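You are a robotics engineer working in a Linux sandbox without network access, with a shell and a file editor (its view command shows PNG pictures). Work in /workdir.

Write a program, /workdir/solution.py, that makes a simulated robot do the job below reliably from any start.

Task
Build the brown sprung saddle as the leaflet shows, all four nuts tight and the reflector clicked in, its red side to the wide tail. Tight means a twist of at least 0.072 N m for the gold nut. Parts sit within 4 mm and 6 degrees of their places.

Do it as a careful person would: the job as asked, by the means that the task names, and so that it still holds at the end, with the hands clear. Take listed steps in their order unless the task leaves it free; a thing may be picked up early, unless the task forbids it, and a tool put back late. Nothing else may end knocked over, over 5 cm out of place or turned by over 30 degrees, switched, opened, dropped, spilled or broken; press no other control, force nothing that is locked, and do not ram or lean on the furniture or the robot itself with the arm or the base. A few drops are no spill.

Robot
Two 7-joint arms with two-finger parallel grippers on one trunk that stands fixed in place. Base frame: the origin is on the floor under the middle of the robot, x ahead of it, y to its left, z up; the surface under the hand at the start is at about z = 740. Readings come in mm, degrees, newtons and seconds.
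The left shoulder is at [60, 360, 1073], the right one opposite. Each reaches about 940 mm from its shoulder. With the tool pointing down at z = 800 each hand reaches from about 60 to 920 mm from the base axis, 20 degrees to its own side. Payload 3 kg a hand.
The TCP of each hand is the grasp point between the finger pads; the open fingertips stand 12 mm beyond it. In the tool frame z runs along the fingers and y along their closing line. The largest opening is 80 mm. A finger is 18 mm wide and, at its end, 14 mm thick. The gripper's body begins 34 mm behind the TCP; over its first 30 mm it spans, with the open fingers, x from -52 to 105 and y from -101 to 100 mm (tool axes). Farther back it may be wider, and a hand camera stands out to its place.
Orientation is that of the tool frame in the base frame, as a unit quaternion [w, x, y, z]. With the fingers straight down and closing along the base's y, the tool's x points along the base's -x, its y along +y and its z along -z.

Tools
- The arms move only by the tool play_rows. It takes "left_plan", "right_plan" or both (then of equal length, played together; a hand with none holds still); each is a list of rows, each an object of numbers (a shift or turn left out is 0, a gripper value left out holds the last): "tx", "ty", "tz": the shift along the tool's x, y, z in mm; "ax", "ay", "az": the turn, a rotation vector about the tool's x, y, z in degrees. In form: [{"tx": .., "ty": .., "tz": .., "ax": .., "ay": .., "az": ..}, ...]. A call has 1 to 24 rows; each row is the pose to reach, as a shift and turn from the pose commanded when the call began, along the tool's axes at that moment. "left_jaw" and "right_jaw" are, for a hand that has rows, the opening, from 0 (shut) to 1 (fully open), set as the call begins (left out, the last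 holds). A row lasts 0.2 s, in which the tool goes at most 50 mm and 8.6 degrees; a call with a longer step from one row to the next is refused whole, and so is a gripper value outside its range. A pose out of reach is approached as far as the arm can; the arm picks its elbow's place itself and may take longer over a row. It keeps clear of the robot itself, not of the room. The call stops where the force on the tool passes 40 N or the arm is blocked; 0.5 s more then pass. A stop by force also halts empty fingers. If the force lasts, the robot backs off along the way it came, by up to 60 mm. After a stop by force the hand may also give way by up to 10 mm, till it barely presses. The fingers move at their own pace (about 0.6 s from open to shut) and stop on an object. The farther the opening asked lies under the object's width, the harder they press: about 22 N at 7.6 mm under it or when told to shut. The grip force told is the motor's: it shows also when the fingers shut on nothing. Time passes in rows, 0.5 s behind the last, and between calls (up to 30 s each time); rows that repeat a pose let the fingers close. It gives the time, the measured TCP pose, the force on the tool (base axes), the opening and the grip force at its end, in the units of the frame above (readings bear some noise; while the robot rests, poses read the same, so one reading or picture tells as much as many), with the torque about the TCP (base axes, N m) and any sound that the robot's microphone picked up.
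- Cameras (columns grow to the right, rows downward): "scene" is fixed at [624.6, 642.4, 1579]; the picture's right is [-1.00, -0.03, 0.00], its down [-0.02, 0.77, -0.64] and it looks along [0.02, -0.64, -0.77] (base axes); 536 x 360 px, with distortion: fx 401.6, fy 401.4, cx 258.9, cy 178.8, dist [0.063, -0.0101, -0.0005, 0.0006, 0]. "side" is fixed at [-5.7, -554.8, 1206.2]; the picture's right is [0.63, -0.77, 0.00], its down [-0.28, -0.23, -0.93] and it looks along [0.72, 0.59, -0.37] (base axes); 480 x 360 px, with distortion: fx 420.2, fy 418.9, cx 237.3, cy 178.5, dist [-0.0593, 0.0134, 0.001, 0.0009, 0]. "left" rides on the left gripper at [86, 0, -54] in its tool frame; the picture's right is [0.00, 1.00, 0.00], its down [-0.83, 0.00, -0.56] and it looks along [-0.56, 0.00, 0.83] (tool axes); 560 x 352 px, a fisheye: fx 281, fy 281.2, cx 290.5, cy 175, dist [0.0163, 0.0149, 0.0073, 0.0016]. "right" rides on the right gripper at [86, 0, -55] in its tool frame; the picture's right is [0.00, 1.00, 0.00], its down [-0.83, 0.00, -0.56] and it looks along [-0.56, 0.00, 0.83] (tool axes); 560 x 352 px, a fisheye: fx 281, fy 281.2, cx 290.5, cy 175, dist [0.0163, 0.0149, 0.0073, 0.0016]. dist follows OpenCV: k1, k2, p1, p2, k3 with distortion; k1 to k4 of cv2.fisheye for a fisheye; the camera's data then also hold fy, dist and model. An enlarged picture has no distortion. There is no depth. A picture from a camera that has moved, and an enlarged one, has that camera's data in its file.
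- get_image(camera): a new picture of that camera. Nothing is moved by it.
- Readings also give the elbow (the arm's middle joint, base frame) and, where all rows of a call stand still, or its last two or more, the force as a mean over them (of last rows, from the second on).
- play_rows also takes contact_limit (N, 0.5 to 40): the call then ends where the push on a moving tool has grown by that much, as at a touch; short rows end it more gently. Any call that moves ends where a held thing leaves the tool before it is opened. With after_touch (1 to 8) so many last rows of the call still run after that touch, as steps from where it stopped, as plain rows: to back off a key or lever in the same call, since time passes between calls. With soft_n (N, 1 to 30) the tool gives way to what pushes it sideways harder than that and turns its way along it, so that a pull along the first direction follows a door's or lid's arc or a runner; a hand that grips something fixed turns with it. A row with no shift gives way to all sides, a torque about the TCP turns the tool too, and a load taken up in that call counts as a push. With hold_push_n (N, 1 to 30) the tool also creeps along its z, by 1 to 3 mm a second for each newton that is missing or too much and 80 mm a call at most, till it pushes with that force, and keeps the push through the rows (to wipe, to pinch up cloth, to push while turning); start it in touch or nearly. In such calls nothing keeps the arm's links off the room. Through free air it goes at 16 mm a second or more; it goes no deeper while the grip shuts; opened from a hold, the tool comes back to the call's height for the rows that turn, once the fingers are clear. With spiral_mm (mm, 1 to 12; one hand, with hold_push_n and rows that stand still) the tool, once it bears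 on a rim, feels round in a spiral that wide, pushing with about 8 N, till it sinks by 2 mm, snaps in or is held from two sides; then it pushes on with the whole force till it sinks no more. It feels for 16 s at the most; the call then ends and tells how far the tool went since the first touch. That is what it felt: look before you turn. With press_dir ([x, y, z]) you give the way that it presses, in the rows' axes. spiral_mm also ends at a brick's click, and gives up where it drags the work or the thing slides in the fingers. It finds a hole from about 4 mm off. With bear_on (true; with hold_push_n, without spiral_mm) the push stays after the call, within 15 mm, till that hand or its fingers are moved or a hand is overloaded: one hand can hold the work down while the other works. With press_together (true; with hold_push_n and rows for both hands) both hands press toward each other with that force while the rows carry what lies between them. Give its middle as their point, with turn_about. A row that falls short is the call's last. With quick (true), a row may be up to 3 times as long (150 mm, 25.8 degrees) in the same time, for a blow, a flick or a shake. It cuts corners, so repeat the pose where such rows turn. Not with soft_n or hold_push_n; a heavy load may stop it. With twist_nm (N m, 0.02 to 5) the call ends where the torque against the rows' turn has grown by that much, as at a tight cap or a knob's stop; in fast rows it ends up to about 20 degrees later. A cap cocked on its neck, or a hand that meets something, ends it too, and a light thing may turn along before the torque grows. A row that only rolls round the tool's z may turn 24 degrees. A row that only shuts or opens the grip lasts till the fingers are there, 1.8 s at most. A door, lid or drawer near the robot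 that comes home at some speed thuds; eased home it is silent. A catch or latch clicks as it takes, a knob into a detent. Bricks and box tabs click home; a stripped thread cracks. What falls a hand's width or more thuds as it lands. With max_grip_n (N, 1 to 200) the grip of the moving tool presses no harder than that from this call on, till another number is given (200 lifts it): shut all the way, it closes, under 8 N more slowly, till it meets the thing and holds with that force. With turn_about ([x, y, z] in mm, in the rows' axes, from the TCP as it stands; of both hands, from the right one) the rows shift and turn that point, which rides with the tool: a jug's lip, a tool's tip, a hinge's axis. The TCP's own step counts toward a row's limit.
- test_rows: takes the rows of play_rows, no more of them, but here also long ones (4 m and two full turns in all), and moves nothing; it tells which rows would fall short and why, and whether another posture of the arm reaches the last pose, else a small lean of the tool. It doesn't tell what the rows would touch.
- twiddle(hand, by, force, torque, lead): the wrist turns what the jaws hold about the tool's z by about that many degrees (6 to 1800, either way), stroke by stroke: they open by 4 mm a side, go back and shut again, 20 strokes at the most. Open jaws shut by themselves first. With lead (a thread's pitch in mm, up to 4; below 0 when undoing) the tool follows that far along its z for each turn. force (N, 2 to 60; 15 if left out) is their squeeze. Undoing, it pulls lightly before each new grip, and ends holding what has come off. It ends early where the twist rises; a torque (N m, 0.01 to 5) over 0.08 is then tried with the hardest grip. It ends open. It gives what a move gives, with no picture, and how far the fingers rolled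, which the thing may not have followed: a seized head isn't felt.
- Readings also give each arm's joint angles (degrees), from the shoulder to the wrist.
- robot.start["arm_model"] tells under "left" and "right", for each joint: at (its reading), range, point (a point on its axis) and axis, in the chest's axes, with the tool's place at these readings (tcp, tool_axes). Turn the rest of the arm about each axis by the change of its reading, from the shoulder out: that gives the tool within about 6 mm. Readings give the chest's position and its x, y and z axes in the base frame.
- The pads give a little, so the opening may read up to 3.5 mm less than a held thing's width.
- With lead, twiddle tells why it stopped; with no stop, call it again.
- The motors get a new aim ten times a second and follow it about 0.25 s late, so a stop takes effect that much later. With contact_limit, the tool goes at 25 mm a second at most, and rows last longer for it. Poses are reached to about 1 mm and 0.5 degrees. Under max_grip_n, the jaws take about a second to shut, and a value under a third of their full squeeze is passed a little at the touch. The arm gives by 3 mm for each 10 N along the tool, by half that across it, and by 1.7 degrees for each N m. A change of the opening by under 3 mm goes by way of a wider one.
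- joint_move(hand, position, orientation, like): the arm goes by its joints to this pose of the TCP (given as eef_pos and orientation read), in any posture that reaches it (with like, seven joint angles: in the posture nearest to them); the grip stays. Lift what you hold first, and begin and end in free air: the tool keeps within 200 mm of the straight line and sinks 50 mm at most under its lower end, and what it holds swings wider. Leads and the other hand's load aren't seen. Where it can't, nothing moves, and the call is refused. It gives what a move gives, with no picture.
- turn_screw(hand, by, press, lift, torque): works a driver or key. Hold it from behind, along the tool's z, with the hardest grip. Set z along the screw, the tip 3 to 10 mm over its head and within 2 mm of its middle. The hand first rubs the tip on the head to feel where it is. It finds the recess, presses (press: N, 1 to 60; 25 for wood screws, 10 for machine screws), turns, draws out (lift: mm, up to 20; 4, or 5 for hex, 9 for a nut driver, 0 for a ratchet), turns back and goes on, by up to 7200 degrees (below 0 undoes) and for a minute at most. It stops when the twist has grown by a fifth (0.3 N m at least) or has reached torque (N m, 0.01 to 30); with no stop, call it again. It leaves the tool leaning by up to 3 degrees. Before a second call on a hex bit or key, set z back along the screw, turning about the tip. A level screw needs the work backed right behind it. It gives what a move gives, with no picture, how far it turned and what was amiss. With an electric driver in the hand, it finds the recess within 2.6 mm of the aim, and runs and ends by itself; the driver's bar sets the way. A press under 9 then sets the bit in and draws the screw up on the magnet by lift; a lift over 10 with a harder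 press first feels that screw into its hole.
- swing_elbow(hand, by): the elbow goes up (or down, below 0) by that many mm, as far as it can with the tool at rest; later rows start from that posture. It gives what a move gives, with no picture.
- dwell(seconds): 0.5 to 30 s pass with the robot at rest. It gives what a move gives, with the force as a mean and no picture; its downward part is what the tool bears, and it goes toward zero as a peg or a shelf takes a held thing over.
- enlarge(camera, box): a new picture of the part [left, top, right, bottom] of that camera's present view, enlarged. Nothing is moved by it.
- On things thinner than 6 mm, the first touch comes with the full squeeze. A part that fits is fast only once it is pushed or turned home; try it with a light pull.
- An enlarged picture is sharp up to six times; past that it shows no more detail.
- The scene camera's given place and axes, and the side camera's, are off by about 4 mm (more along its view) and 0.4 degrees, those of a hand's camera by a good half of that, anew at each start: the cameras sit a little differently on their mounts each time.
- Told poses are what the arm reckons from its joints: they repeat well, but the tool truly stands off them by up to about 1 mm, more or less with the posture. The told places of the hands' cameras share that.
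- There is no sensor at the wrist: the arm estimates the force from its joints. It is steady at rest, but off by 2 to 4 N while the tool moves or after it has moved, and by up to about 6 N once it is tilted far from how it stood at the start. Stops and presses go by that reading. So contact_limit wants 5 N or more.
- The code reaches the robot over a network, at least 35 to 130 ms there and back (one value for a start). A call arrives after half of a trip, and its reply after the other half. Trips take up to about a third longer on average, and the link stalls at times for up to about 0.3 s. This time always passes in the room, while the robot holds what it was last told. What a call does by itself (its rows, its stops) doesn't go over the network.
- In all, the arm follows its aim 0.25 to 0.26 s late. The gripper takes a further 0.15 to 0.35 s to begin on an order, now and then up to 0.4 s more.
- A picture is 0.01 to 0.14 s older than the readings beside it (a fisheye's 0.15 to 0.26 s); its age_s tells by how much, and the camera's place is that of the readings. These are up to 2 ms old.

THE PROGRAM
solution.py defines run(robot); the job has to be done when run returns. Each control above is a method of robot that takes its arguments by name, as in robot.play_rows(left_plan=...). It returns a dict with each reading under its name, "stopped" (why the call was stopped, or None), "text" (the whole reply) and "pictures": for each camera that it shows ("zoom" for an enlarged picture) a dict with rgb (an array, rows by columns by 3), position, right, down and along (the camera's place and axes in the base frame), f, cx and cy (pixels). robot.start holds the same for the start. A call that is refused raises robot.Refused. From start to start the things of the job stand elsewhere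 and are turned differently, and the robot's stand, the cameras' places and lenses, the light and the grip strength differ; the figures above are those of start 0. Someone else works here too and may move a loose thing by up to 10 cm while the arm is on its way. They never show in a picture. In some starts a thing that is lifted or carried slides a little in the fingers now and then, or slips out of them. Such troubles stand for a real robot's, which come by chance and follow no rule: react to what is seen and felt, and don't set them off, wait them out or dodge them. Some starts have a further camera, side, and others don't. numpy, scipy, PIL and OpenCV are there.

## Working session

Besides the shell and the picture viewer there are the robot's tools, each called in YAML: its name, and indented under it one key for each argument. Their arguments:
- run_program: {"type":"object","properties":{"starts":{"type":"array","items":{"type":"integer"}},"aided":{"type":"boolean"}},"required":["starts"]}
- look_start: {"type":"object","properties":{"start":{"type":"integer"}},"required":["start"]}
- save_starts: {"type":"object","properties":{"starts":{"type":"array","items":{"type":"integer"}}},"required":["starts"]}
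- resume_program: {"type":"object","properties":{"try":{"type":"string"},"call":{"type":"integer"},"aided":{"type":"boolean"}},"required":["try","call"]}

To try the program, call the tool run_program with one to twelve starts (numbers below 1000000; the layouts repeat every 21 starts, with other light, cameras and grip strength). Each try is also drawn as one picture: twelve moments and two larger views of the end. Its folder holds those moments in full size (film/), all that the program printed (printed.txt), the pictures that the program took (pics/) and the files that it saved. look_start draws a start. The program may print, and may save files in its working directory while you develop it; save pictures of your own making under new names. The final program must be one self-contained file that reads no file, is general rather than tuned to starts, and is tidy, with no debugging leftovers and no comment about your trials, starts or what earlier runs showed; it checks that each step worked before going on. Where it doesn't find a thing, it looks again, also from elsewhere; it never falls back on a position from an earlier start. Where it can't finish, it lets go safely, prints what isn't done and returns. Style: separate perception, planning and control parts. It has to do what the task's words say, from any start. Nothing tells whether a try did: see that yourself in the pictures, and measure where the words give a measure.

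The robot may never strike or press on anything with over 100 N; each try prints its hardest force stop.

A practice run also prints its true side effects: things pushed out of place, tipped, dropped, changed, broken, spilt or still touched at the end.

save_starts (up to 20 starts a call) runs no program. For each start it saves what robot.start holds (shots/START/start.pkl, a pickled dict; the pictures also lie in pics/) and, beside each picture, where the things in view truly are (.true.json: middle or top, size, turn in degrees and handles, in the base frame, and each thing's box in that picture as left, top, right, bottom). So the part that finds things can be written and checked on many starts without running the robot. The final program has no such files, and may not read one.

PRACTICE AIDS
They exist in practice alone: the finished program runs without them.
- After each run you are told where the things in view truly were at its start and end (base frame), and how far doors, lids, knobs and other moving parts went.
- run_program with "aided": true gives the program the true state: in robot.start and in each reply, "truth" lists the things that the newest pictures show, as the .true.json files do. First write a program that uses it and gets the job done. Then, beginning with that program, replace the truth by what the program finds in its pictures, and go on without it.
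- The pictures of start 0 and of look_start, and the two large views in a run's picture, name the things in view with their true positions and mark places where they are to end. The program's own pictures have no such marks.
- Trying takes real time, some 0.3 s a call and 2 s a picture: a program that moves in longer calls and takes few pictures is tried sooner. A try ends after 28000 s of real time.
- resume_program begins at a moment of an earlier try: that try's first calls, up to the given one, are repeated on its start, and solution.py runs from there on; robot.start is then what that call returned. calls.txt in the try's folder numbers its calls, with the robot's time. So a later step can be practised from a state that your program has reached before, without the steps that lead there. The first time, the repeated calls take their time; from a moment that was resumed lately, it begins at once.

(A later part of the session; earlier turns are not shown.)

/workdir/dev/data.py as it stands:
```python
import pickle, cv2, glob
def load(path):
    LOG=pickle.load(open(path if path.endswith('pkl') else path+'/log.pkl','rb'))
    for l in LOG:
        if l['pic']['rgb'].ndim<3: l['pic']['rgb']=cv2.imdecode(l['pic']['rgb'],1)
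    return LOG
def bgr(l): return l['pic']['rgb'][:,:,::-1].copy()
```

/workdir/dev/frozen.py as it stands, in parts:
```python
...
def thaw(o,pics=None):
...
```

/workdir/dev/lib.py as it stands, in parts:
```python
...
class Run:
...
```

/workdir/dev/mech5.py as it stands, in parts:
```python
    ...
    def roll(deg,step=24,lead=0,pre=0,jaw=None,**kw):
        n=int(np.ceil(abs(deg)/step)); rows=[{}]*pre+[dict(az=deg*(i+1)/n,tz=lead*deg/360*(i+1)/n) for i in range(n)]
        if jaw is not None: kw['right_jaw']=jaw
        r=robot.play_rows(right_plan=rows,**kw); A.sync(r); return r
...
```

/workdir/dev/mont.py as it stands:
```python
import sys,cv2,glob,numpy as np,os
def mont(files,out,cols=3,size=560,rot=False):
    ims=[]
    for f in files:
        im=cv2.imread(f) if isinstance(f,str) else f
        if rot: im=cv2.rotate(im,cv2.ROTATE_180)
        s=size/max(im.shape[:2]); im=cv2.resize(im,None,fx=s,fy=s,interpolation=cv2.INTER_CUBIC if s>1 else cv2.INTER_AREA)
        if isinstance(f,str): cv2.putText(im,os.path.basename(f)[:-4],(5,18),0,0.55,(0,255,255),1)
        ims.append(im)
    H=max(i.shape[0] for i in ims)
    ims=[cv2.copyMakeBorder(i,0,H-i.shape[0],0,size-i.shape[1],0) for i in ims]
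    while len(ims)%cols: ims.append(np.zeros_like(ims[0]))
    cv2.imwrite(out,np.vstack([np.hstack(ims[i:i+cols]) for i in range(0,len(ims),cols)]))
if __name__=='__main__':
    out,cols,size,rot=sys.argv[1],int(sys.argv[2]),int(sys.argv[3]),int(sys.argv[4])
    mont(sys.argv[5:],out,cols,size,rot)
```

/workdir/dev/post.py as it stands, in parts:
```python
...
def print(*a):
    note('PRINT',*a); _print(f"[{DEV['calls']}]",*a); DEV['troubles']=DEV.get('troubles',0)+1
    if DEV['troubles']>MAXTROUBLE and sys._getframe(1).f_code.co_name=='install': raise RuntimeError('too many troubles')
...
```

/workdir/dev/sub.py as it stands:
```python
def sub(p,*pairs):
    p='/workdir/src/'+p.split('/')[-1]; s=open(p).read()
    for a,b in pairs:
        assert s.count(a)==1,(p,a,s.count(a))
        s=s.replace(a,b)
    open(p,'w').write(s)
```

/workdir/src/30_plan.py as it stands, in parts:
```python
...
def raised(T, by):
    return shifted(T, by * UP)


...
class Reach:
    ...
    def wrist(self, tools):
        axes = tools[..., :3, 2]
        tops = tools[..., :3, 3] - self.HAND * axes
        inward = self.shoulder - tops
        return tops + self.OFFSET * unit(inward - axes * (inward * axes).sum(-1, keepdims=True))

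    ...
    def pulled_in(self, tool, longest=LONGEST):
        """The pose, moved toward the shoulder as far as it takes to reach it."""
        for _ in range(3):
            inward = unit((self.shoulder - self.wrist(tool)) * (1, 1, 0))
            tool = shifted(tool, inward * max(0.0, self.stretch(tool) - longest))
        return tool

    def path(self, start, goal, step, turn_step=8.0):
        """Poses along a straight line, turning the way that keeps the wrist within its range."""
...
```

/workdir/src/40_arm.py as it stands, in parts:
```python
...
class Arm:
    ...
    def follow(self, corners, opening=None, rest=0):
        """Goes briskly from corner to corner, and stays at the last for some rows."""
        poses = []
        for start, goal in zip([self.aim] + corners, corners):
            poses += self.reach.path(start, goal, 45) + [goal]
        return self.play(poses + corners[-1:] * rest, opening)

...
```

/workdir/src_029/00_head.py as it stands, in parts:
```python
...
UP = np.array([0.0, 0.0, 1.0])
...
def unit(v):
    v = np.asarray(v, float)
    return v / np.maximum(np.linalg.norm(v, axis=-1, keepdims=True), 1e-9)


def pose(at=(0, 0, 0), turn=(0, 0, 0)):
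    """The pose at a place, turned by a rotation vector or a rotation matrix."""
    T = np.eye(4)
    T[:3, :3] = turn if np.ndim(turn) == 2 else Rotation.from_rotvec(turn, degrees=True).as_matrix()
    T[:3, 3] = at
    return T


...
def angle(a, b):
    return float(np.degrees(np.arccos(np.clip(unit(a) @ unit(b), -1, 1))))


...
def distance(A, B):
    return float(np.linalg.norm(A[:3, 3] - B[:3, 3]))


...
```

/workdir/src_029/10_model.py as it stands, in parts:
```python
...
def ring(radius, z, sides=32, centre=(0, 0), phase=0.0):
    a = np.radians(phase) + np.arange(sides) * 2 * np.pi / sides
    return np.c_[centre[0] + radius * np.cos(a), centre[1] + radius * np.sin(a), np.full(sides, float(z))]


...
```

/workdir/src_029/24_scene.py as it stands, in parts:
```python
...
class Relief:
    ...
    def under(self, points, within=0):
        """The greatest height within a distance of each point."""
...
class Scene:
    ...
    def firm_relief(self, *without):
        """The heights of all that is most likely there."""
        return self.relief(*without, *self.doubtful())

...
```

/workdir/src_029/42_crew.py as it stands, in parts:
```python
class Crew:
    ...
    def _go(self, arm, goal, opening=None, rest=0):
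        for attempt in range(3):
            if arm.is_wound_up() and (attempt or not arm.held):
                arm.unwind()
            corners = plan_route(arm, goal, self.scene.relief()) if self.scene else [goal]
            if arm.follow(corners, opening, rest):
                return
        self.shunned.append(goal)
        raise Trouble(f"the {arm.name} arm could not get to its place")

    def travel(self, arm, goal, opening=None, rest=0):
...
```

View /workdir/runs/032_start71/film.png

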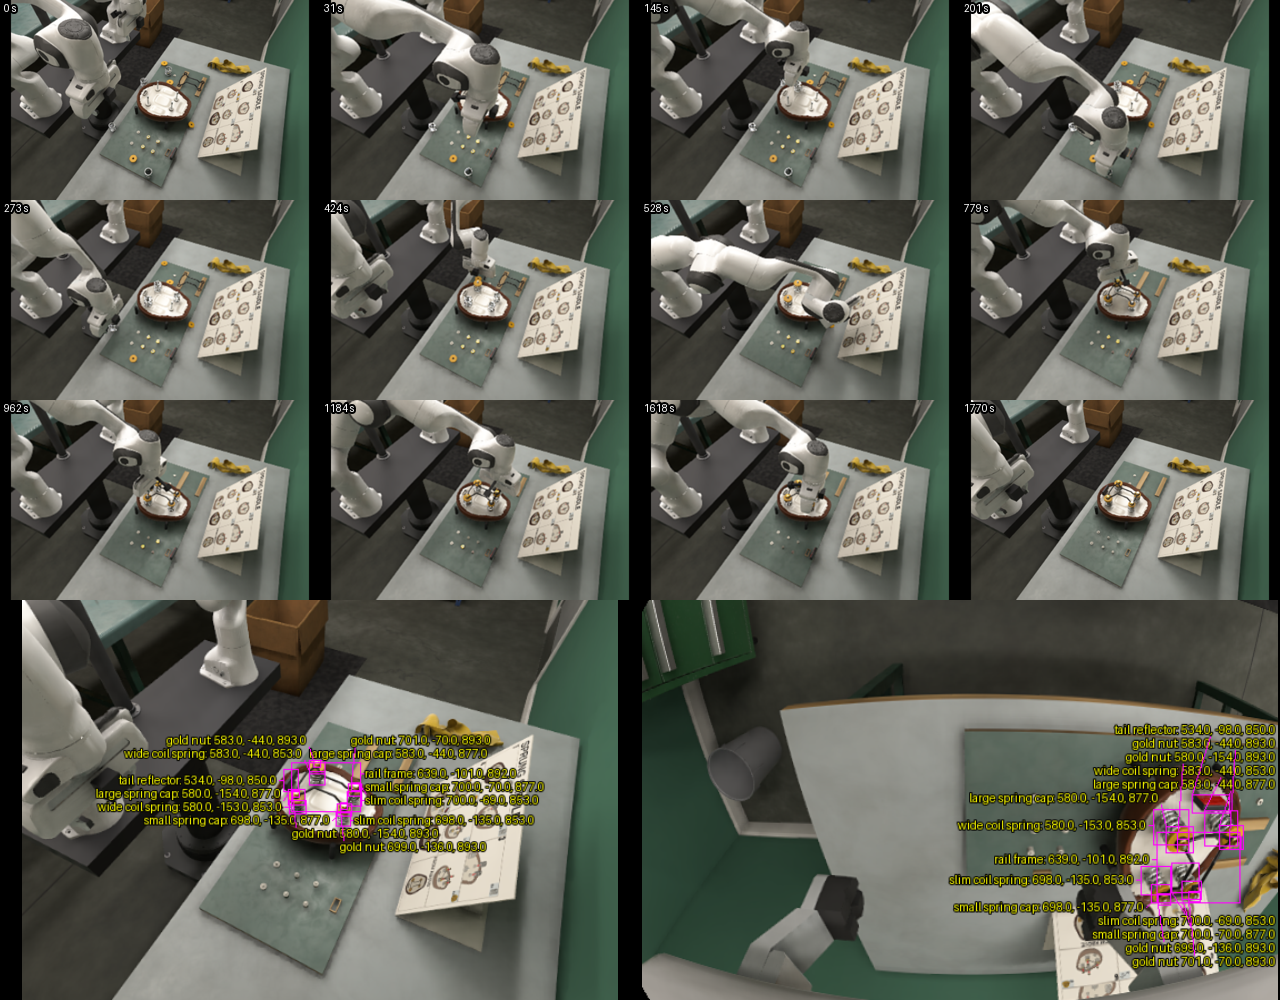

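```bash
cd /workdir && grep -l "leant" runs/0[23]*/dev.txt; grep -h "leant" runs/032_start83/dev.txt | head -1; grep -c leant runs/029*/dev.txt runs/028*/dev.txt runs/032*/dev.txt | grep -v ":0"; python3 - <<'E'
import sys; sys.path.insert(0,'/workdir/dev')
from lib import *
R=Run('032_start83')
for m in R.moves:
    if 843<=m[0]<=859 and m[1]=='play_rows':
        r=m[3]; q=Rotation.from_quat(np.roll(r['right_orientation'],-1)).as_matrix()
        print(m[0],m[2].get('right_plan')[1],r['right_eef_pos'],'z',q[:,2],'x',q[:,0],'elbow',r['right_elbow'],r['right_joint angles'])
print(R[255]['out'].spare)
print(R[255]['args'][1].leaflet, R[255]['args'][1].saddle)
E
sed -n 1,200p src/30_plan.py
```

```text
runs/021_start2/dev.txt
runs/028_start50/dev.txt
runs/032_start64/dev.txt
runs/032_start83/dev.txt
[847 1647s]     reply ['the right forearm leant on something, up to 46 N', 'hardest press of base, trunk or arm so far: 46 N', 'stopped in row 19 (right hand): the arm was blocked (forearm on something outside); the commanded pose is now the measured one']  {}
runs/028_start50/dev.txt:2
runs/032_start64/dev.txt:4
runs/032_start83/dev.txt:12
843 1 [877.7, -364.0, 822.2] z [ 0.25 -0.   -0.97] x [0.97 0.02 0.25] elbow [377.0, -345.9, 1148.9] [4.5, 62.0, -7.5, 62.8, 9.2, 41.0, -185.8]
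844 10 [877.8, -363.8, 773.2] z [ 0.25 -0.   -0.97] x [0.97 0.02 0.25] elbow [384.0, -348.0, 1114.9] [3.8, 68.0, -6.5, 59.1, 8.7, 38.6, -185.5]
845 1 [877.7, -363.8, 773.6] z [ 0.25 -0.   -0.97] x [0.97 0.02 0.25] elbow [384.0, -348.1, 1115.9] [3.8, 67.9, -6.5, 59.2, 8.7, 38.6, -185.5]
846 6 [877.5, -364.0, 788.2] z [ 0.25 -0.   -0.97] x [0.97 0.02 0.25] elbow [381.7, -348.1, 1127.0] [3.8, 66.0, -6.5, 60.6, 8.4, 39.1, -185.4]
847 19 [794.0, -396.2, 813.5] z [ 0.   -0.79 -0.62] x [-0.02 -0.62  0.79] elbow [345.0, -203.2, 1101.0] [40.5, 76.1, -53.3, 70.3, 1.5, 59.8, -75.7]
848 2 [796.6, -395.0, 810.9] z [ 0.01 -0.78 -0.62] x [-0.02 -0.62  0.78] elbow [346.0, -205.0, 1100.1] [40.0, 76.1, -52.8, 70.0, 1.4, 59.1, -75.3]
849 2 [794.8, -396.5, 809.5] z [ 0.01 -0.78 -0.62] x [-0.02 -0.62  0.78] elbow [346.1, -205.0, 1102.0] [40.1, 75.8, -52.5, 70.7, 1.0, 58.6, -75.5]
850 2 [795.0, -396.8, 809.6] z [ 0.01 -0.78 -0.62] x [-0.02 -0.62  0.78] elbow [346.1, -205.0, 1102.0] [39.9, 75.8, -52.3, 70.5, 0.6, 58.9, -74.9]
851 2 [794.7, -396.7, 809.0] z [ 0.   -0.79 -0.62] x [-0.02 -0.62  0.79] elbow [346.9, -206.9, 1100.1] [39.6, 76.0, -52.1, 69.8, 0.3, 59.4, -75.0]
852 2 [795.9, -396.8, 808.3] z [ 0.01 -0.79 -0.62] x [-0.02 -0.62  0.79] elbow [346.9, -206.9, 1100.1] [39.5, 76.0, -52.0, 69.8, 0.2, 59.3, -74.9]
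853 2 [793.9, -397.3, 808.0] z [ 0.01 -0.79 -0.62] x [-0.01 -0.62  0.79] elbow [345.9, -206.0, 1102.1] [39.8, 75.6, -51.8, 70.7, -0.2, 58.7, -75.0]
854 2 [794.3, -397.3, 807.0] z [ 0.01 -0.79 -0.62] x [-0.02 -0.62  0.79] elbow [347.0, -206.8, 1101.2] [39.5, 75.8, -51.6, 70.2, -0.3, 58.9, -74.7]
855 4 [797.0, -396.4, 806.4] z [ 0.01 -0.78 -0.62] x [-0.02 -0.62  0.78] elbow [348.0, -209.1, 1101.0] [39.1, 75.7, -51.3, 69.9, -0.6, 58.6, -74.1]
856 6 [798.2, -396.2, 806.3] z [ 0.01 -0.78 -0.62] x [-0.03 -0.62  0.78] elbow [349.0, -209.8, 1099.9] [38.8, 75.8, -51.0, 69.3, -0.8, 58.9, -73.8]
857 1 [798.9, -396.1, 806.6] z [ 0.01 -0.79 -0.62] x [-0.03 -0.62  0.78] elbow [350.1, -210.9, 1098.9] [38.5, 76.0, -51.0, 68.5, -0.9, 59.5, -73.9]
858 6 [798.4, -396.4, 842.4] z [ 0.01 -0.79 -0.62] x [-0.02 -0.62  0.79] elbow [344.1, -207.0, 1122.0] [39.8, 72.1, -51.8, 71.3, -2.2, 60.3, -75.5]
859 16 [798.9, -349.0, 898.8] z [-0.01 -0.   -1.  ] x [-1.   -0.    0.01] elbow [342.1, -258.9, 1204.0] [31.1, 55.6, -45.6, 74.3, 39.7, 66.6, -17.5]
[[   1.      0.      0.    790.  ]
 [   0.      1.      0.   -397.  ]
 [   0.      0.      1.    772.37]
 [   0.      0.      0.      1.  ]]
[[  0.98   0.22   0.   922.9 ]
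 [ -0.22   0.98  -0.   -39.75]
 [ -0.     0.     1.   740.17]
 [  0.     0.     0.     1.  ]] [[   1.      0.08   -0.    692.67]
 [  -0.08    1.     -0.   -100.22]
 [   0.      0.      1.    830.12]
 [   0.      0.      0.      1.  ]]


# ======================================================================================================================
# Planning
# ======================================================================================================================

GAPE = 12.0  # how much wider than a part the fingers open round it
CRUISE = 12.0  # the room that a travelling hand keeps under itself
NUT_GAPE, FIRST_STROKE = 22.0, 120  # the opening with which the fingers turn back round a nut; the stroke that starts it
NEVER = 1e3  # the cost of what cannot be done


def raised(T, by):
    return shifted(T, by * UP)


def screwed(degrees):
    """How a nut moves when it is turned clockwise."""
    return pose((0, 0, -PITCH * degrees / 360), (0, 0, -degrees))


def gripped(reading, width, excess=0.5):
    """Whether the fingers read as they do when shut on something of that width."""
    return -3.5 < reading - width < excess


class Reach:
    """Which tool poses suit one arm."""

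    LONGEST, HAND, OFFSET, TURN = 716.0, 206.8, 88.0, 145.0

    def __init__(self, shoulder):
        self.shoulder = shoulder
        self.side = np.sign(shoulder[1])
        self.parking = pose(shoulder + (340, 90 * self.side, 40)) @ DOWN
        self.other_parking = self.parking[:2, 3] * (1, -1)

    def wrist(self, tools):
        axes = tools[..., :3, 2]
        tops = tools[..., :3, 3] - self.HAND * axes
        inward = self.shoulder - tops
        return tops + self.OFFSET * unit(inward - axes * (inward * axes).sum(-1, keepdims=True))

    def stretch(self, tools):
        return np.linalg.norm(self.wrist(tools) - self.shoulder, axis=-1)

    def turn(self, tools):
        """The tool's turn about the vertical: the middle of the wrist's range there, and how far it is from that."""
        A, out = tools @ DOWN, self.wrist(tools) - self.shoulder
        middle = np.degrees(np.arctan2(out[..., 1], out[..., 0])) - 45 * self.side
        return middle, wrapped(np.degrees(np.arctan2(A[..., 1, 0] - A[..., 0, 1], A[..., 0, 0] + A[..., 1, 1])) - middle)

    def strain(self, tools):
        stretch, turn = self.stretch(tools), np.abs(self.turn(tools)[1])
        cost = (np.maximum(stretch - 685, 0) / 15) ** 2 + 2 * np.maximum(stretch - 711, 0) + (np.maximum(turn - 100, 0) / 35) ** 2
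        cost += (np.maximum(340 - stretch, 0) / 25) ** 2
        cost += np.maximum(270 - np.linalg.norm(tools[..., :2, 3] - self.other_parking, axis=-1), 0) / 25
        return np.where((stretch > self.LONGEST) | (turn > self.TURN), NEVER, cost)

    def effort(self, start, tools):
        """The cost of turning the hand from the start to each pose."""
        return np.abs(sum(self.turn(tools)) - sum(self.turn(start))) / 120

    def pulled_in(self, tool, longest=LONGEST):
        """The pose, moved toward the shoulder as far as it takes to reach it."""
        for _ in range(3):
            inward = unit((self.shoulder - self.wrist(tool)) * (1, 1, 0))
            tool = shifted(tool, inward * max(0.0, self.stretch(tool) - longest))
        return tool

    def path(self, start, goal, step, turn_step=8.0):
        """Poses along a straight line, turning the way that keeps the wrist within its range."""
        turns = [sum(self.turn(T)) for T in (start, goal)]
        leans = [rotvec(T @ DOWN @ spin(-turn)) for T, turn in zip((start, goal), turns)]
        swept = np.hypot(turns[1] - turns[0], np.linalg.norm(leans[1] - leans[0]))
        count = max(1, int(np.ceil(max(distance(start, goal) / step, swept / turn_step))))
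        while True:
            poses = [pose(start[:3, 3] + s * (goal - start)[:3, 3], leans[0] + s * (leans[1] - leans[0]))
                     @ spin(turns[0] + s * (turns[1] - turns[0])) @ DOWN for s in np.linspace(0, 1, count + 1)]
            if all(twist_between(a, b) < turn_step + 0.3 for a, b in zip(poses, poses[1:])):
                return poses[1:]
            count += 1


def skin(corners, spacing):
    """Points over the faces of a six-sided body, given as two rectangles of four corners."""
    grid = np.reshape(corners, (2, 2, 2, 3))
    for axis in range(3):
        count = int(np.ceil(np.linalg.norm(np.diff(grid, axis=axis), axis=-1).max() / spacing)) + 1
        grid = np.linspace(grid.take(0, axis), grid.take(1, axis), count, axis=axis)
    outer = np.ones(grid.shape[:3], bool)
    outer[1:-1, 1:-1, 1:-1] = False
    return grid[outer]


@functools.lru_cache(maxsize=None)
def hand_points(inner, outer):
    """Points on the pads, and on the rest of the hand, for fingers that sweep between two openings."""
    pad, shank = finger_blocks(inner, outer)
    pad, shank = skin(pad, 4.5), skin(shank, 9)
    return (np.vstack([pad, pad * (1, -1, 1)]),
            np.vstack([shank, shank * (1, -1, 1)] + [skin(body, 12) for body in PALM]))


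def gap_under(tools, points, relief, within):
    placed = np.float32(points) @ np.float32(tools[:, :3, :3]).swapaxes(1, 2) + np.float32(tools[:, None, :3, 3])
    return (placed[..., 2] - relief.under(placed, within)).min(1)


def headroom(reach, tools, relief, inner, outer, berth=0, held=None):
    """How far each tool pose could sink before the hand, what it holds or the forearm came too near anything."""
    tools = np.reshape(tools, (-1, 4, 4))
    pads, rest = hand_points(round(inner), round(outer))
    gaps = [gap_under(tools, pads, relief, 2 + berth) - 1, gap_under(tools, rest, relief, 5 + berth) - 3]
    if held is not None:
        gaps.append(gap_under(tools, carry(held.at, held.kind.bulk.corners()), relief, 5 + berth) - 2)
    wrists, underside = reach.wrist(tools), np.vstack([-UP, ring(0.75, -0.66, 6)])
    balls = [(tools[:, :3, 3] - back * tools[:, :3, 2], radius) for back, radius in ((150, 62), (reach.HAND, 58))]
    balls += [(wrists + length * unit(reach.shoulder - wrists), 58) for length in (0, 70, 140, 210)]
    for centres, radius in balls:
        points = centres[:, None] + radius * underside
        gaps.append((points[..., 2] - relief.under(points, 20 + 2 * max(berth, 0))).min(1))
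    return np.min(gaps, axis=0)


def lacking(arm, tools, relief):
    """How much higher each pose has to be for the arm to travel there."""
    return CRUISE - headroom(arm.reach, tools, relief, arm.width if arm.held else 0, WIDEST, 4, arm.held)


def aloft(arm, tool, relief, at_least=0.0):
    """The lowest pose over this one that the arm may travel to."""
    return raised(tool, max(at_least, lacking(arm, tool, relief)[0] + 0.5))


def plan_route(arm, goal, relief):
    """The corners of a free way to the goal: up as far as needed, across and down."""
    poses = np.array([arm.aim] + arm.reach.path(arm.aim, goal, 8, 4))
    lacks = lacking(arm, poses, relief)
    if lacks.max() < 2:
        return [goal]
    level = (poses[:, 2, 3] + lacks).max() + 8
    corners = [arm.reach.pulled_in(raised(T, level - T[2, 3])) for T in (arm.aim, goal) if T[2, 3] < level]
    return corners + [goal]


def distaste(tools, shunned):
    """The cost of each tool pose for being like those that have come to nothing."""
    costs = np.zeros(len(tools))
    for failed in shunned:
        alike = np.einsum("nij,ij->n", tools[:, :3, :3], failed[:3, :3]) > 2.8
        costs += 5 * (alike & (np.linalg.norm(tools[:, :3, 3] - failed[:3, 3], axis=1) < 25))
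    return costs


def pose_costs(arm, tools, widths, relief, shunned=(), steepest=0.22):
    """The cost of standing at each tool pose round a part of that width, with room to open the fingers."""
    widths = np.broadcast_to(widths, len(tools))
    costs = arm.reach.strain(tools) + arm.reach.effort(arm.aim, tools) + distaste(tools, shunned)
    costs += NEVER * ((tools[:, 2, 2] > -0.6) | (np.abs(tools[:, 2, 1]) > steepest)) + 12 * np.abs(tools[:, 2, 1])
    for width in np.unique(widths):
        left = np.flatnonzero((costs < NEVER) & (widths == width))
        for berth, cost in ((-2, NEVER), (0, 15), (2, 2.2), (4, 0.7)):
            if len(left):
                tight = headroom(arm.reach, tools[left], relief, width + 2, width + GAPE, berth) < 0
                costs[left[tight]] += cost
                left = left[~tight]
    return costs


def setting_costs(arm, kind, place, relief):
    """For each grip of a kind, the cost of setting the part down at a place with it, or of taking it up there."""
    costs = pose_costs(arm, place @ kind.grips, kind.widths, relief)
    return np.tile(costs.reshape(kind.turns, -1).min(0), kind.turns) if kind.turns else costs


class Pick:
    """A way to pick a part up, for its seat or else for a spare place on the board."""

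    def __init__(self, arm, at, tool, grip, width, cost, spare):
        self.arm, self.at, self.tool, self.grip, self.width, self.cost, self.spare = arm, at, tool, grip, width, cost, spare
        self.excess = twist_between(tool, at @ grip) / 4  # how much wider the part is to fingers that come at it askew
        self.opening = width + self.excess + GAPE


def spare_places(scene, kind, relief, most=4):
    """Poses in which a part of this kind can rest on free places of the board, the roomiest first."""
    level = scene.board[2, 3] + BOARD
    room = cv2.distanceTransform((np.abs(relief.heights - level) < 3).astype(np.uint8), cv2.DIST_L2, 3)
    places = []
    for _ in range(most):
        i, j = np.unravel_index(room.argmax(), room.shape)
        if room[i, j] > kind.radius + 12:
            places += [pose([*(relief.corner + (i, j)), level]) @ spin(turn) @ kind.rests[rest] for rest in kind.stands
                       for turn in range(0, 360, 360 if kind.turns and rest == 0 else 30)]
        cv2.circle(room, (int(j), int(i)), 90, 0, -1)
    return places


def takings(arms, part, relief, shunned, skews):
```

View /workdir/runs/032_start83/film.png

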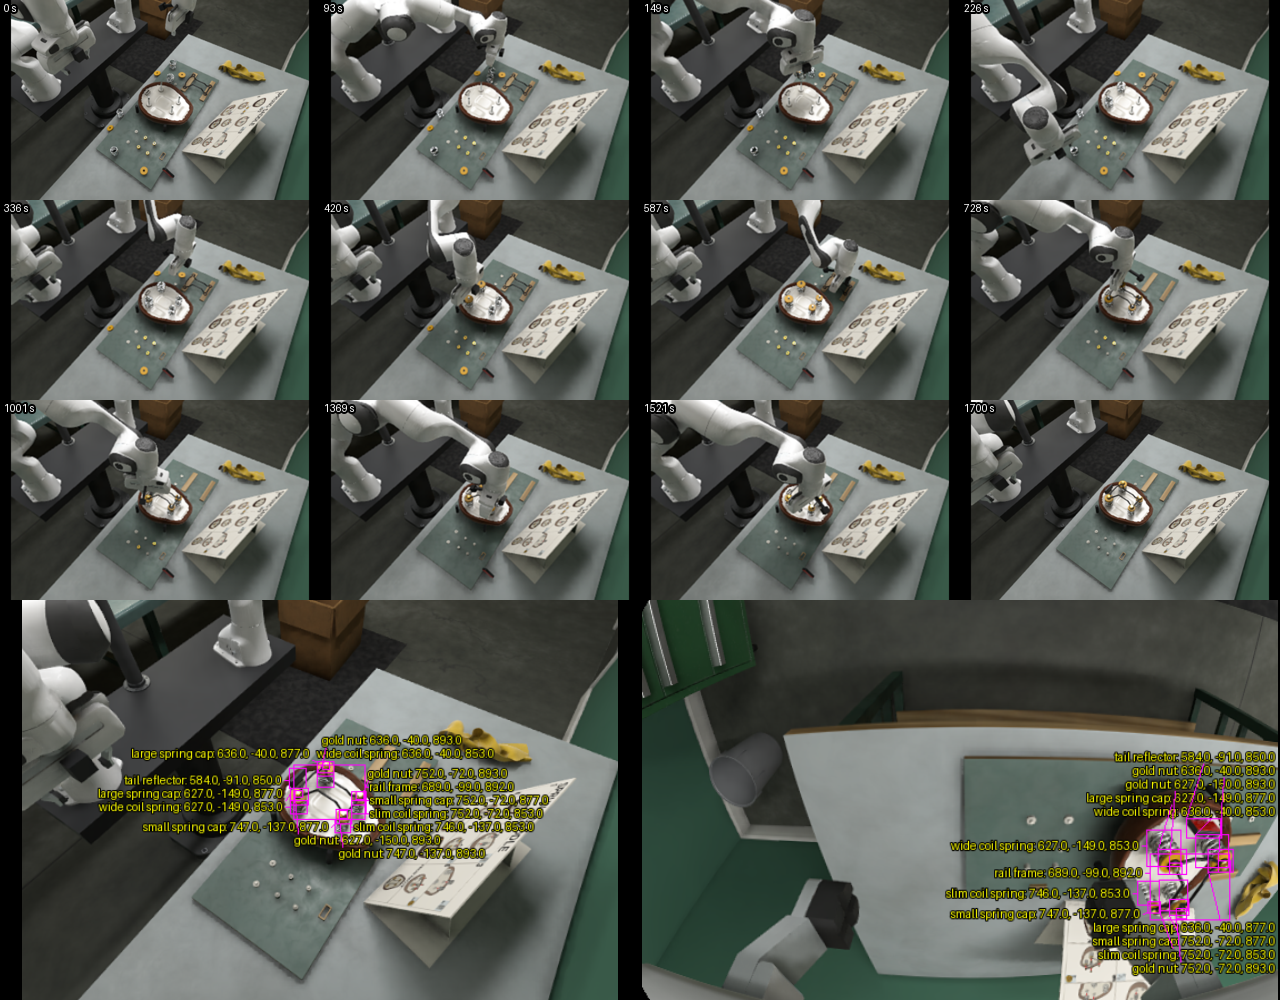

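```bash
cd /workdir; grep -h -o "the arm was blocked ([^)]*)" runs/0[23]*/dev.txt | sort | uniq -c; for r in 032_start64 028_start50 021_start2; do echo $r; grep -B2 -A1 "leant" runs/$r/dev.txt | cut -c1-250 | head -14; done; sed -n 200,282p src/30_plan.py; sed -n 323,398p src/30_plan.py
```

```text
     10 the arm was blocked (forearm on something outside)
032_start64
[893 1928s] #294 fit_part/pick_up 0s reflector [ 634.1 -400.8  757.9] tilt 92 sup 0.57 moved [-0.8  0.2 -0.1]
[895 1932s]    ease True short [ 0.3 -0.7  0. ] F [2.0, 0.5, 0.6] w 68.0
[896 1933s]     reply ['the right forearm leant on something, up to 5 N'] None {'right_jaw': 0.0}
[896 1933s]    jaws 55.4 grip 26.3 F [1.6, -0.2, 1.1] off [ 0.2 -0.7 -0.1]
[898 1937s]     reply ['the right forearm leant on something, up to 52 N', 'hardest press of base, trunk or arm so far: 46 N', 'stopped in row 1 (right hand): the arm was blocked (forearm on something outside); the commanded pose is now the measured 
[899 1938s]     reply ['the right forearm leant on something, up to 42 N', 'hardest press of base, trunk or arm so far: 46 N', 'stopped in row 1 (right hand): the arm was blocked (forearm on something outside); the commanded pose is now the measured 
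[900 1943s]     reply ['the right forearm leant on something, up to 6 N', 'hardest press of base, trunk or arm so far: 46 N'] None {}
[901 1944s]     reply ['hardest press of base, trunk or arm so far: 46 N', "stopped in row 4 (right hand): the force on the tool changed by as much as was asked; the commanded pose now lies on the row's line, as far along as t"]  {'contact_limit': 12
028_start50
[221 553s] #108 plan_pick/choose 1s [ 831.8 -195.3  745.4] cost 8.2 right lean 13 turn 150 str 680 griplean 14 skew 0 spare False
[223 567s] #109 fit_part/pick_up 0s small cap [ 832.1 -195.3  745.2] tilt 1 sup 0.75 moved [ 0.3 -0.  -0.2]
[225 570s]     reply ['the right forearm leant on something, up to 29 N'] None {'contact_limit': 12}
[225 570s]    ease True short [ 2.2 -0.   4.2] F [1.8, 0.2, 1.3] w 46.0
[225 570s] PRINT small cap: the fingers met something on their way down
[226 572s]     reply ['the right forearm leant on something, up to 23 N'] None {}
[226 572s] #110 plan_pick/likeliest 1s [ 831.8 -195.3  745.4] cost 8.2 right lean 1 turn 10 str 709 griplean 0 skew 0 spare False
021_start2
[803 1461s] #200 plan_pick/choose 2s [888.1  31.6 759.1] cost 32.9 left lean 32 turn -108 str 712 griplean 5 skew 38 spare True
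[805 1474s] #201 fit_part/pick_up 0s reflector [887.7  31.  759.2] tilt 0 sup 0.35 err [-0.3 -0.  -0.8] truetilt 0 dyaw -0 moved [-0.4 -0.6  0.1]
[807 1478s]     reply ['the left forearm leant on something, up to 17 N'] None {'contact_limit': 12}
[807 1478s]    ease True short [ 2.3 -0.3  5.6] F [0.6, -0.2, -1.3] w 32.5
[807 1478s] PRINT reflector: the fingers met something on their way down
[808 1480s]     reply ['the left forearm leant on something, up to 17 N'] None {}
[808 1480s] #202 plan_pick/likeliest 3s [961.9 394.9 757.9] cost 18.0 left lean 39 turn 7 str 698 griplean 45 skew 0 spare True
def takings(arms, part, relief, shunned, skews):
    """The arm, the part's pose, the tool's poses and their costs, for each way of going for a part."""
    kind, found = part.kind, []
    for arm, at, skew in itertools.product(arms, kind.aliases(part.at), skews):
        tools = at @ kind.grips @ pose((0, 0, 6), skew) @ pose((0, 0, -6))
        costs = pose_costs(arm, tools, kind.widths + np.linalg.norm(skew) / 4, relief, shunned, kind.steepest)
        if costs.min() < NEVER:
            found.append((arm, at, tools, costs + kind.costs + 1.5 * arm.parked + np.linalg.norm(skew) / 4))
    return found


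def costs_to_go(there, gripping, seating):
    """The cost of getting a part from each spare place to its seat, if need be by way of a second one.

    The costs of standing at the places are given for each place, arm and grip; those of seating for each arm and grip.
    """
    onward = seating
    for _ in range(2):
        rest = (there + gripping + onward).min((1, 2)) + 3
        onward = np.minimum(seating, (there + rest[:, None, None]).min(0))
    return rest


def cheapest_pick(arms, scene, part, seat, shunned, relief):
    """The cheapest way to pick the part up so that it can go on to its seat, at once or after new grips; or None."""
    kind, round_seat = part.kind, scene.relief_for(seat)
    ways = takings(arms, part, relief, shunned, [(0, 0, 0)])
    if min((costs.min() for *_, costs in ways), default=NEVER) > 6:
        ways += takings(arms, part, relief, shunned, kind.skews)
    if not ways:
        return None

    def cheapest(onward, spare):
        picks = [Pick(arm, at, tools[k], kind.grips[k], kind.widths[k], total[k], spare) for arm, at, tools, costs in ways
                 for total in [costs + onward[arms.index(arm)]] for k in [total.argmin()]]
        return min(picks, key=lambda pick: pick.cost)

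    seating = np.array([setting_costs(arm, kind, scene.saddle @ seat, round_seat) + kind.costs for arm in arms])
    best = cheapest(seating, None)
    spares = [spare for spare in (spare_places(scene, kind, relief) if best.cost > 9 else ())
              if distance(spare, part.at) > 15 or twist_between(spare, part.at) > 15]
    if spares:
        there = np.array([[setting_costs(arm, kind, spare, relief) for arm in arms] for spare in spares])
        for spare, setting, rest in zip(spares, there, costs_to_go(there, kind.costs, seating)):
            if rest < NEVER or distance(spare, part.at) > 60:
                best = min(best, cheapest(setting + min(rest, 60), spare), key=lambda pick: pick.cost)
    return best if best.cost < NEVER else None


def plan_pick(arms, scene, part, seat, shunned):
    """The way to pick the part up, or None; even what may not be there is given room, unless that costs too much."""
    wary = cheapest_pick(arms, scene, part, seat, shunned, scene.relief(part))
    near = any(other is not part and distance(other.at, part.at) < 200 for other in scene.doubtful())
    if not near or (wary and wary.cost < 12):
        return wary
    bold = cheapest_pick(arms, scene, part, seat, shunned, scene.firm_relief(part))
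    return wary if wary and (not bold or wary.cost < bold.cost + 8) else bold


class Drag:
    """A way to slide a part along with one fingertip, which is either hooked into its bore or stands behind it."""

    def __init__(self, arm, opening, hooked, tool, shift, cost):
        self.arm, self.opening, self.hooked, self.tool, self.shift, self.cost = arm, opening, hooked, tool, shift, cost


def slides(arms, part, relief):
    """For each way in which a part can slide to where it can be gripped, the best shift and its cost."""
    place, corners = part.at[:3, 3], carry(part.at, part.kind.bulk.corners())
    ceiling = np.maximum(corners[:, 2], relief.under(corners, 2)) + 3
    for way in ring(1, 0, 12):
        ends = []
        for length in range(5, 121, 5):
            if (relief.under(corners + length * way) > ceiling).any():
                break
            if length % 30 == 0:
                fall = min(0.0, relief.under(place + length * way, 7) - relief.under(place, 7))
                there = Part(part.kind, shifted(part.at, length * way + fall * UP))
                ends += [(length * way, costs.min() + length / 40) for *_, costs in takings(arms, there, relief, (), [(0, 0, 0)])]
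        if ends:
            yield min(ends, key=lambda end: end[1])


def plan_drag(arms, scene, part, shunned):
    """The best way to slide a part that no hand can grip to a place where one can, or toward it; or None."""
    relief, shares, drags = scene.firm_relief(part), np.linspace(0, 1, 7), []
    starts = {False: scene.firm_relief()} | ({True: relief} if part.kind.turns and part.at[2, 2] > 0.8 else {})
    ends = sorted(slides(arms, part, relief), key=lambda end: end[1])[:5]
    for (shift, last), arm, opening, hooked in itertools.product(ends, arms, (0, WIDEST), starts):
        tools, costs = best_fingertip_poses(arm.reach, part, unit(shift), opening, hooked, starts[hooked])
        if len(tools):
            way = np.array([shifted(tools, share * shift) for share in shares])
            free = headroom(arm.reach, way, relief, opening, opening, -2).reshape(way.shape[:2]) > -2
            got = shares[np.cumprod(free & (arm.reach.strain(way) < NEVER), axis=0).sum(0) - 1]
            costs = costs + last + distaste(tools, shunned) + 20 * (1 - got)
            drags += [Drag(arm, opening, hooked, tool, share * shift, cost) for tool, share, cost in zip(tools, got, costs)
                      if np.linalg.norm(share * shift) > 14]
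    return min(drags, key=lambda drag: drag.cost, default=None)


def plan_setting(arm, place, relief, any_turn, sweep=0):
    """The turn of the held part, about its axis, with which to set it down at a place; or None.

    With a sweep, the hand is to have room for turning the part on by so many degrees.
    """
    turns = np.arange(0, 360, 10) if any_turn else np.zeros(1)
    tools = np.array([place @ spin(turn) @ inverse(arm.held.at) for turn in turns])
    each = np.minimum(pose_costs(arm, tools, arm.width + 1, relief), pose_costs(arm, raised(tools, 3), arm.width - 1, relief) + 8)
    costs = each + sum(np.minimum(np.roll(each, k), 3) / 2 for k in range(1, sweep // 10 + 1))
    return spin(turns[costs.argmin()]) if costs.min() < NEVER else None


def seating_pose(held, planned, place):
    """The tool's pose that puts the held part at a place; a round part keeps the turn that the planned pose gives it."""
    if held.kind.turns:
        now = planned @ held.at
        place = pose(place[:3, 3], (swing(now[:3, 2], place[:3, 2]) @ now)[:3, :3])
    return place @ inverse(held.at)


def hidden_share(eyes, points, relief):
    """For each eye, the share of the points that the relief hides from it."""
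    rays = points + (eyes[:, None] - points) * np.linspace(0.08, 0.9, 40)[:, None, None, None]
    return (relief.under(rays) > rays[..., 2]).any(0).mean(1)


def plan_vantage(arm, target, radius, relief, shunned=()):
    """Two poses side by side from which the hand's camera sees the target well, and their cost."""
    sideways = np.cross(unit((target - arm.reach.shoulder) * (1, 1, 0)), UP)
    options = list(itertools.product(range(0, 360, 20), (0, 15, 30), (105, 140, 180, 230), (-45, 0, 45)))
    pairs = np.array([[pose(target, lean * sideways) @ spin(turn) @ DOWN @ pose((0, aside + half, -depth))
                       for half in (-50, 50)] for turn, lean, depth, aside in options])
    costs = np.array([lean / 12 + depth / 50 + abs(aside) / 60 for _, lean, depth, aside in options])
    probes = target + np.vstack([ring(radius, 0, 6), 0 * UP])
    for tools in pairs.swapaxes(0, 1):
        costs += arm.reach.strain(tools) / 2 + arm.reach.effort(arm.aim, tools) / 2 + NEVER * (lacking(arm, tools, relief) > 0)
        costs += 6 * hidden_share((tools @ MOUNT)[:, :3, 3], probes, relief)
        for used in shunned:
            costs += 2 * (np.linalg.norm((tools @ MOUNT)[:, :3, 3] - (used @ MOUNT)[:3, 3], axis=1) < 70)
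    return sorted(pairs[costs.argmin()], key=lambda tool: distance(tool, arm.aim)), costs.min()


def plan_sighting(arm, scene, tool, least_rise, targets):
    """Two poses, over a tool pose and to both sides of it, from which the hand's camera has a clear view of some places."""
    relief, marks, options = scene.relief(), np.vstack([target + ring(12, 0, 8) for target in targets]), []
    screens, ahead = scene.screens(), unit(np.cross(tool[:3, 1], UP))
    for along_, extra in itertools.product(both_ways(25), (0, 20, 45)):
        sides = [shifted(tool, along_ * ahead + aside * tool[:3, 1]) for aside in (-25, 25)]
        rise = max(least_rise, lacking(arm, sides + [tool], relief).max() + 0.5) + extra
        sides = [arm.reach.pulled_in(raised(side, rise)) for side in sides]
        cost = (abs(along_) + extra) / 100
        for side in sides:
            view = View(side @ MOUNT, arm.camera, arm.screens(side))
            slope = unit(view.eye - marks.mean(0))[2]
            cost += 1.5 * (1 - view.sees(marks, screens).mean()) + 3 * max(0.0, 0.45 - slope) + arm.reach.strain(side) / 50
        options.append((cost, sides))
    return sorted(min(options, key=lambda option: option[0])[1], key=lambda side: distance(side, arm.aim))
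```

```bash
cd /workdir && cat > dev/bulge.py <<'E'
import sys,re; sys.path.insert(0,'/workdir/dev')
from lib import *
def gap(reach,tool,relief,within,side=75,r=55):
    w=reach.wrist(tool); z=tool[:3,2]; b=unit(np.cross(z,reach.shoulder-w)); f=unit(reach.shoulder-w)
    und=np.vstack([-UP, ring(0.75, -0.66, 6)]); out=[]
    for c in (w+side*b,w+70*f+(side-10)*b):
        P=c+r*und; out.append((P[:,2]-relief.under(P,within)).min())
    return out
for name in sys.argv[1:]:
    try: R=Run(name)
    except Exception as e: continue
    leant={int(m) for m in re.findall(r'^\[(\d+) .*leant',open(glob.glob(f'/workdir/runs/{name}*')[0]+'/dev.txt').read(),re.M)}
    cks=sorted(R.checks); rel={}
    last=None
    for m in R.moves:
        if m[1]!='play_rows' or not cks or m[0]<cks[0]: continue
        n='left' if 'left_plan' in m[2] else 'right'; r=m[3]
        T=pose(r[n+'_eef_pos'],Rotation.from_quat(np.roll(r[n+'_orientation'],-1)).as_matrix())
        c=max(k for k in cks if k<=m[0])
        if c not in rel:
            S=thaw(R.checks[c],R.pics); rel={c:(S['scene'].firm_relief(),S['arms'])}
        relief,arms=rel[c]; reach=arms[n=='right'].reach
        g=gap(reach,T,relief,20)
        if m[0] in leant or (min(g)<5 and (last is None or m[0]-last>6)):
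            last=m[0]; print(name,m[0],'LEANT' if m[0] in leant else '     ',n,T[:3,3].round(),T[:3,2],np.round(g),np.round(gap(reach,T,relief,5)),flush=True)
E
A=$(ls -d runs/032_* | xargs -n1 basename); (timeout 150 python3 dev/bulge.py 032_start83 032_start64 028_start50 032_start65 032_start66 032_start70 032_start71 > /tmp/b1.txt 2>&1 &  timeout 150 python3 dev/bulge.py 032_start72 032_start73 032_start74 032_start80 032_start84 032_start99 029_start58 029_start63 029_start78 > /tmp/b2.txt 2>&1; wait); cat /tmp/b1.txt /tmp/b2.txt
```

```text
032_start83 847 LEANT right [ 794. -396.  814.] [ 0.   -0.79 -0.62] [4. 1.] [ 4. 43.]
032_start83 848 LEANT right [ 797. -395.  811.] [ 0.01 -0.78 -0.62] [ 3. -0.] [ 3. 42.]
032_start83 849 LEANT right [ 795. -396.  810.] [ 0.01 -0.78 -0.62] [ 2. -1.] [ 2. 41.]
032_start83 850 LEANT right [ 795. -397.  810.] [ 0.01 -0.78 -0.62] [ 1. -2.] [ 1. 40.]
032_start83 851 LEANT right [ 795. -397.  809.] [ 0.   -0.79 -0.62] [ 1. -3.] [ 1. 39.]
032_start83 852 LEANT right [ 796. -397.  808.] [ 0.01 -0.79 -0.62] [-0. -4.] [-0. 39.]
032_start83 853 LEANT right [ 794. -397.  808.] [ 0.01 -0.79 -0.62] [-1. -4.] [-1. 38.]
032_start83 854 LEANT right [ 794. -397.  807.] [ 0.01 -0.79 -0.62] [-1. -4.] [-1. 38.]
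032_start83 855 LEANT right [ 797. -396.  806.] [ 0.01 -0.78 -0.62] [-2. -5.] [-2. 37.]
032_start83 856 LEANT right [ 798. -396.  806.] [ 0.01 -0.78 -0.62] [-2. -5.] [-2. 37.]
032_start83 857 LEANT right [ 799. -396.  807.] [ 0.01 -0.79 -0.62] [-2. -5.] [-2. 37.]
032_start83 858 LEANT right [ 798. -396.  842.] [ 0.01 -0.79 -0.62] [ 8. 24.] [31. 67.]
032_start64 892       right [ 642. -390.  792.] [-0.37 -0.66 -0.65] [-14.   4.] [-1. 18.]
032_start64 896 LEANT right [ 642. -390.  769.] [-0.37 -0.66 -0.65] [-35. -15.] [-22.  -0.]
032_start64 898 LEANT right [ 645. -396.  794.] [-0.37 -0.65 -0.66] [-4. 14.] [27. 22.]
032_start64 899 LEANT right [ 647. -403.  799.] [-0.37 -0.65 -0.66] [ 8. 26.] [33. 69.]
032_start64 900 LEANT right [ 534. -391.  800.] [ 0.58 -0.34 -0.74] [ 84. 122.] [ 84. 122.]
028_start50 225 LEANT right [ 833. -194.  762.] [ 0.19 -0.1  -0.98] [-12.  21.] [ 9. 21.]
028_start50 226 LEANT right [ 831. -195.  791.] [ 0.19 -0.1  -0.98] [17. 47.] [38. 47.]
032_start66 159       right [ 808. -233.  771.] [ 0.08 -0.48 -0.87] [-9.  2.] [5. 3.]
029_start78 74       right [ 867. -103.  780.] [ 0.37  0.04 -0.93] [-0. 14.] [21. 35.]
```

```bash
cd /workdir && cp -r src src_032 && python3 - <<'E'
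import sys; sys.path.insert(0,'dev')
from sub import sub
sub('30_plan.py',
('''    balls = [(tools[:, :3, 3] - back * tools[:, :3, 2], radius) for back, radius in ((150, 62), (reach.HAND, 58))]
    balls += [(wrists + length * unit(reach.shoulder - wrists), 58) for length in (0, 70, 140, 210)]
''','''    inward, aside = unit(reach.shoulder - wrists), unit(np.cross(tools[:, :3, 2], reach.shoulder - wrists))
    balls = [(tools[:, :3, 3] - back * tools[:, :3, 2], radius) for back, radius in ((150, 62), (reach.HAND, 58))]
    balls += [(wrists + length * inward + bulge * aside, 58) for length, bulge in FOREARM]
'''),
('''NEVER = 1e3  # the cost of what cannot be done
''','''NEVER = 1e3  # the cost of what cannot be done
FOREARM = [(0, 0), (70, 0), (140, 0), (210, 0), (0, 78), (70, 66)]  # balls back from the wrist and along its axis, where it bulges
'''))
sub('42_crew.py',
('''            if arm.follow(corners, opening, rest):
                return
        self.shunned''','''            if arm.follow(corners, opening, rest):
                return
            if "blocked" in arm.stop:
                arm.follow([arm.reach.pulled_in(raised(arm.aim, 40))])
        self.shunned'''))
E
cat > dev/replan.py <<'E'
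import sys,re,time; sys.path.insert(0,'/workdir/dev')
from lib import *
def desc(r):
    if r is None: return 'NONE'
    T=r.tool if hasattr(r,'tool') else r.grip
    return f"{r.arm.name} cost {r.cost:.1f} lean {angle(T[:3,2],-UP):.0f} {'spare' if getattr(r,'spare',None) is not None else ''}"
def same(p,L):
    L=[q for q in L if q.kind is p.kind and distance(q.at,p.at)<0.01]
    return L[0] if L else p
for name in sys.argv[2:]:
    try: R=Run(name)
    except Exception as e: continue
    n=0
    for k,e in enumerate(R.log):
        if e['f'] not in sys.argv[1].split(',') or (e['f']=='plan_pick' and e['by']!='choose') or (e['f']=='plan_strokes' and k%5): continue
        e=R[k]; a=list(e['args']); a[2]=same(a[2],a[1].loose+a[1].fitted)
        old=e['out']
        if old is None: continue
        new=globals()[e['f']](*a); n+=1
        if new is None or abs(new.cost-old.cost)>0.3: print(name,k,e['f'],a[2].kind.name,a[2].at[:3,3].round(),desc(old),'->',desc(new),flush=True)
    print(name,'checked',n,flush=True)
E
L1=$(ls -d runs/032_* | xargs -n1 basename); L2="$(ls -d runs/029_* | xargs -n1 basename) 028_start50"
(timeout 330 python3 dev/replan.py plan_pick,plan_drag,plan_strokes $L1 > /tmp/r1.txt 2>&1 & timeout 330 python3 dev/replan.py plan_pick,plan_drag,plan_strokes 028_start50 $L2 > /tmp/r2.txt 2>&1; wait); cat /tmp/r1.txt /tmp/r2.txt
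```

```text
032_start64 281 plan_pick reflector [545. 153. 759.] right cost 14.9 lean 2 spare -> right cost 15.4 lean 2 spare
032_start64 293 plan_pick reflector [ 635. -401.  758.] right cost 10.5 lean 49 spare -> right cost 16.2 lean 2 spare
032_start64 checked 27
032_start65 checked 23
032_start66 108 plan_pick small cap [ 809. -238.  761.] right cost 2.0 lean 29  -> right cost 2.7 lean 22 
032_start66 checked 20
032_start70 checked 20
032_start71 123 plan_drag small cap [ 811. -122.  748.] right cost 10.3 lean 39  -> right cost 11.0 lean 39 
032_start71 131 plan_drag small cap [ 810. -124.  747.] right cost 19.6 lean 41  -> right cost 18.3 lean 41 
032_start71 checked 24
032_start72 checked 21
032_start73 75 plan_drag large cap [874.  86. 745.] left cost 1.0 lean 43  -> left cost 0.4 lean 44 
032_start73 checked 20
032_start74 checked 20
032_start80 checked 20
032_start83 checked 22
032_start84 checked 21
032_start99 58 plan_pick slim spring [ 867. -101.  762.] right cost 13.3 lean 25  -> right cost 14.5 lean 18 
032_start99 checked 21
028_start50 85 plan_drag small cap [ 812. -123.  748.] right cost 9.7 lean 40  -> right cost 8.9 lean 42 
028_start50 103 plan_drag small cap [ 817. -187.  744.] right cost 3.6 lean 20  -> right cost 1.3 lean 27 
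028_start50 checked 24
029_start46 checked 19
029_start47 checked 18
029_start48 checked 18
029_start54 checked 18
029_start55 checked 20
029_start56 checked 18
029_start58 checked 21
029_start60 checked 18
029_start61 checked 19
029_start62 checked 19
029_start63 checked 22
029_start78 46 plan_pick slim spring [ 869. -103.  764.] right cost 13.8 lean 22  -> right cost 14.6 lean 18 
029_start78 checked 22
028_start50 85 plan_drag small cap [ 812. -123.  748.] right cost 9.7 lean 40  -> right cost 8.9 lean 42 
028_start50 103 plan_drag small cap [ 817. -187.  744.] right cost 3.6 lean 20  -> right cost 1.3 lean 27 
028_start50 checked 24
```

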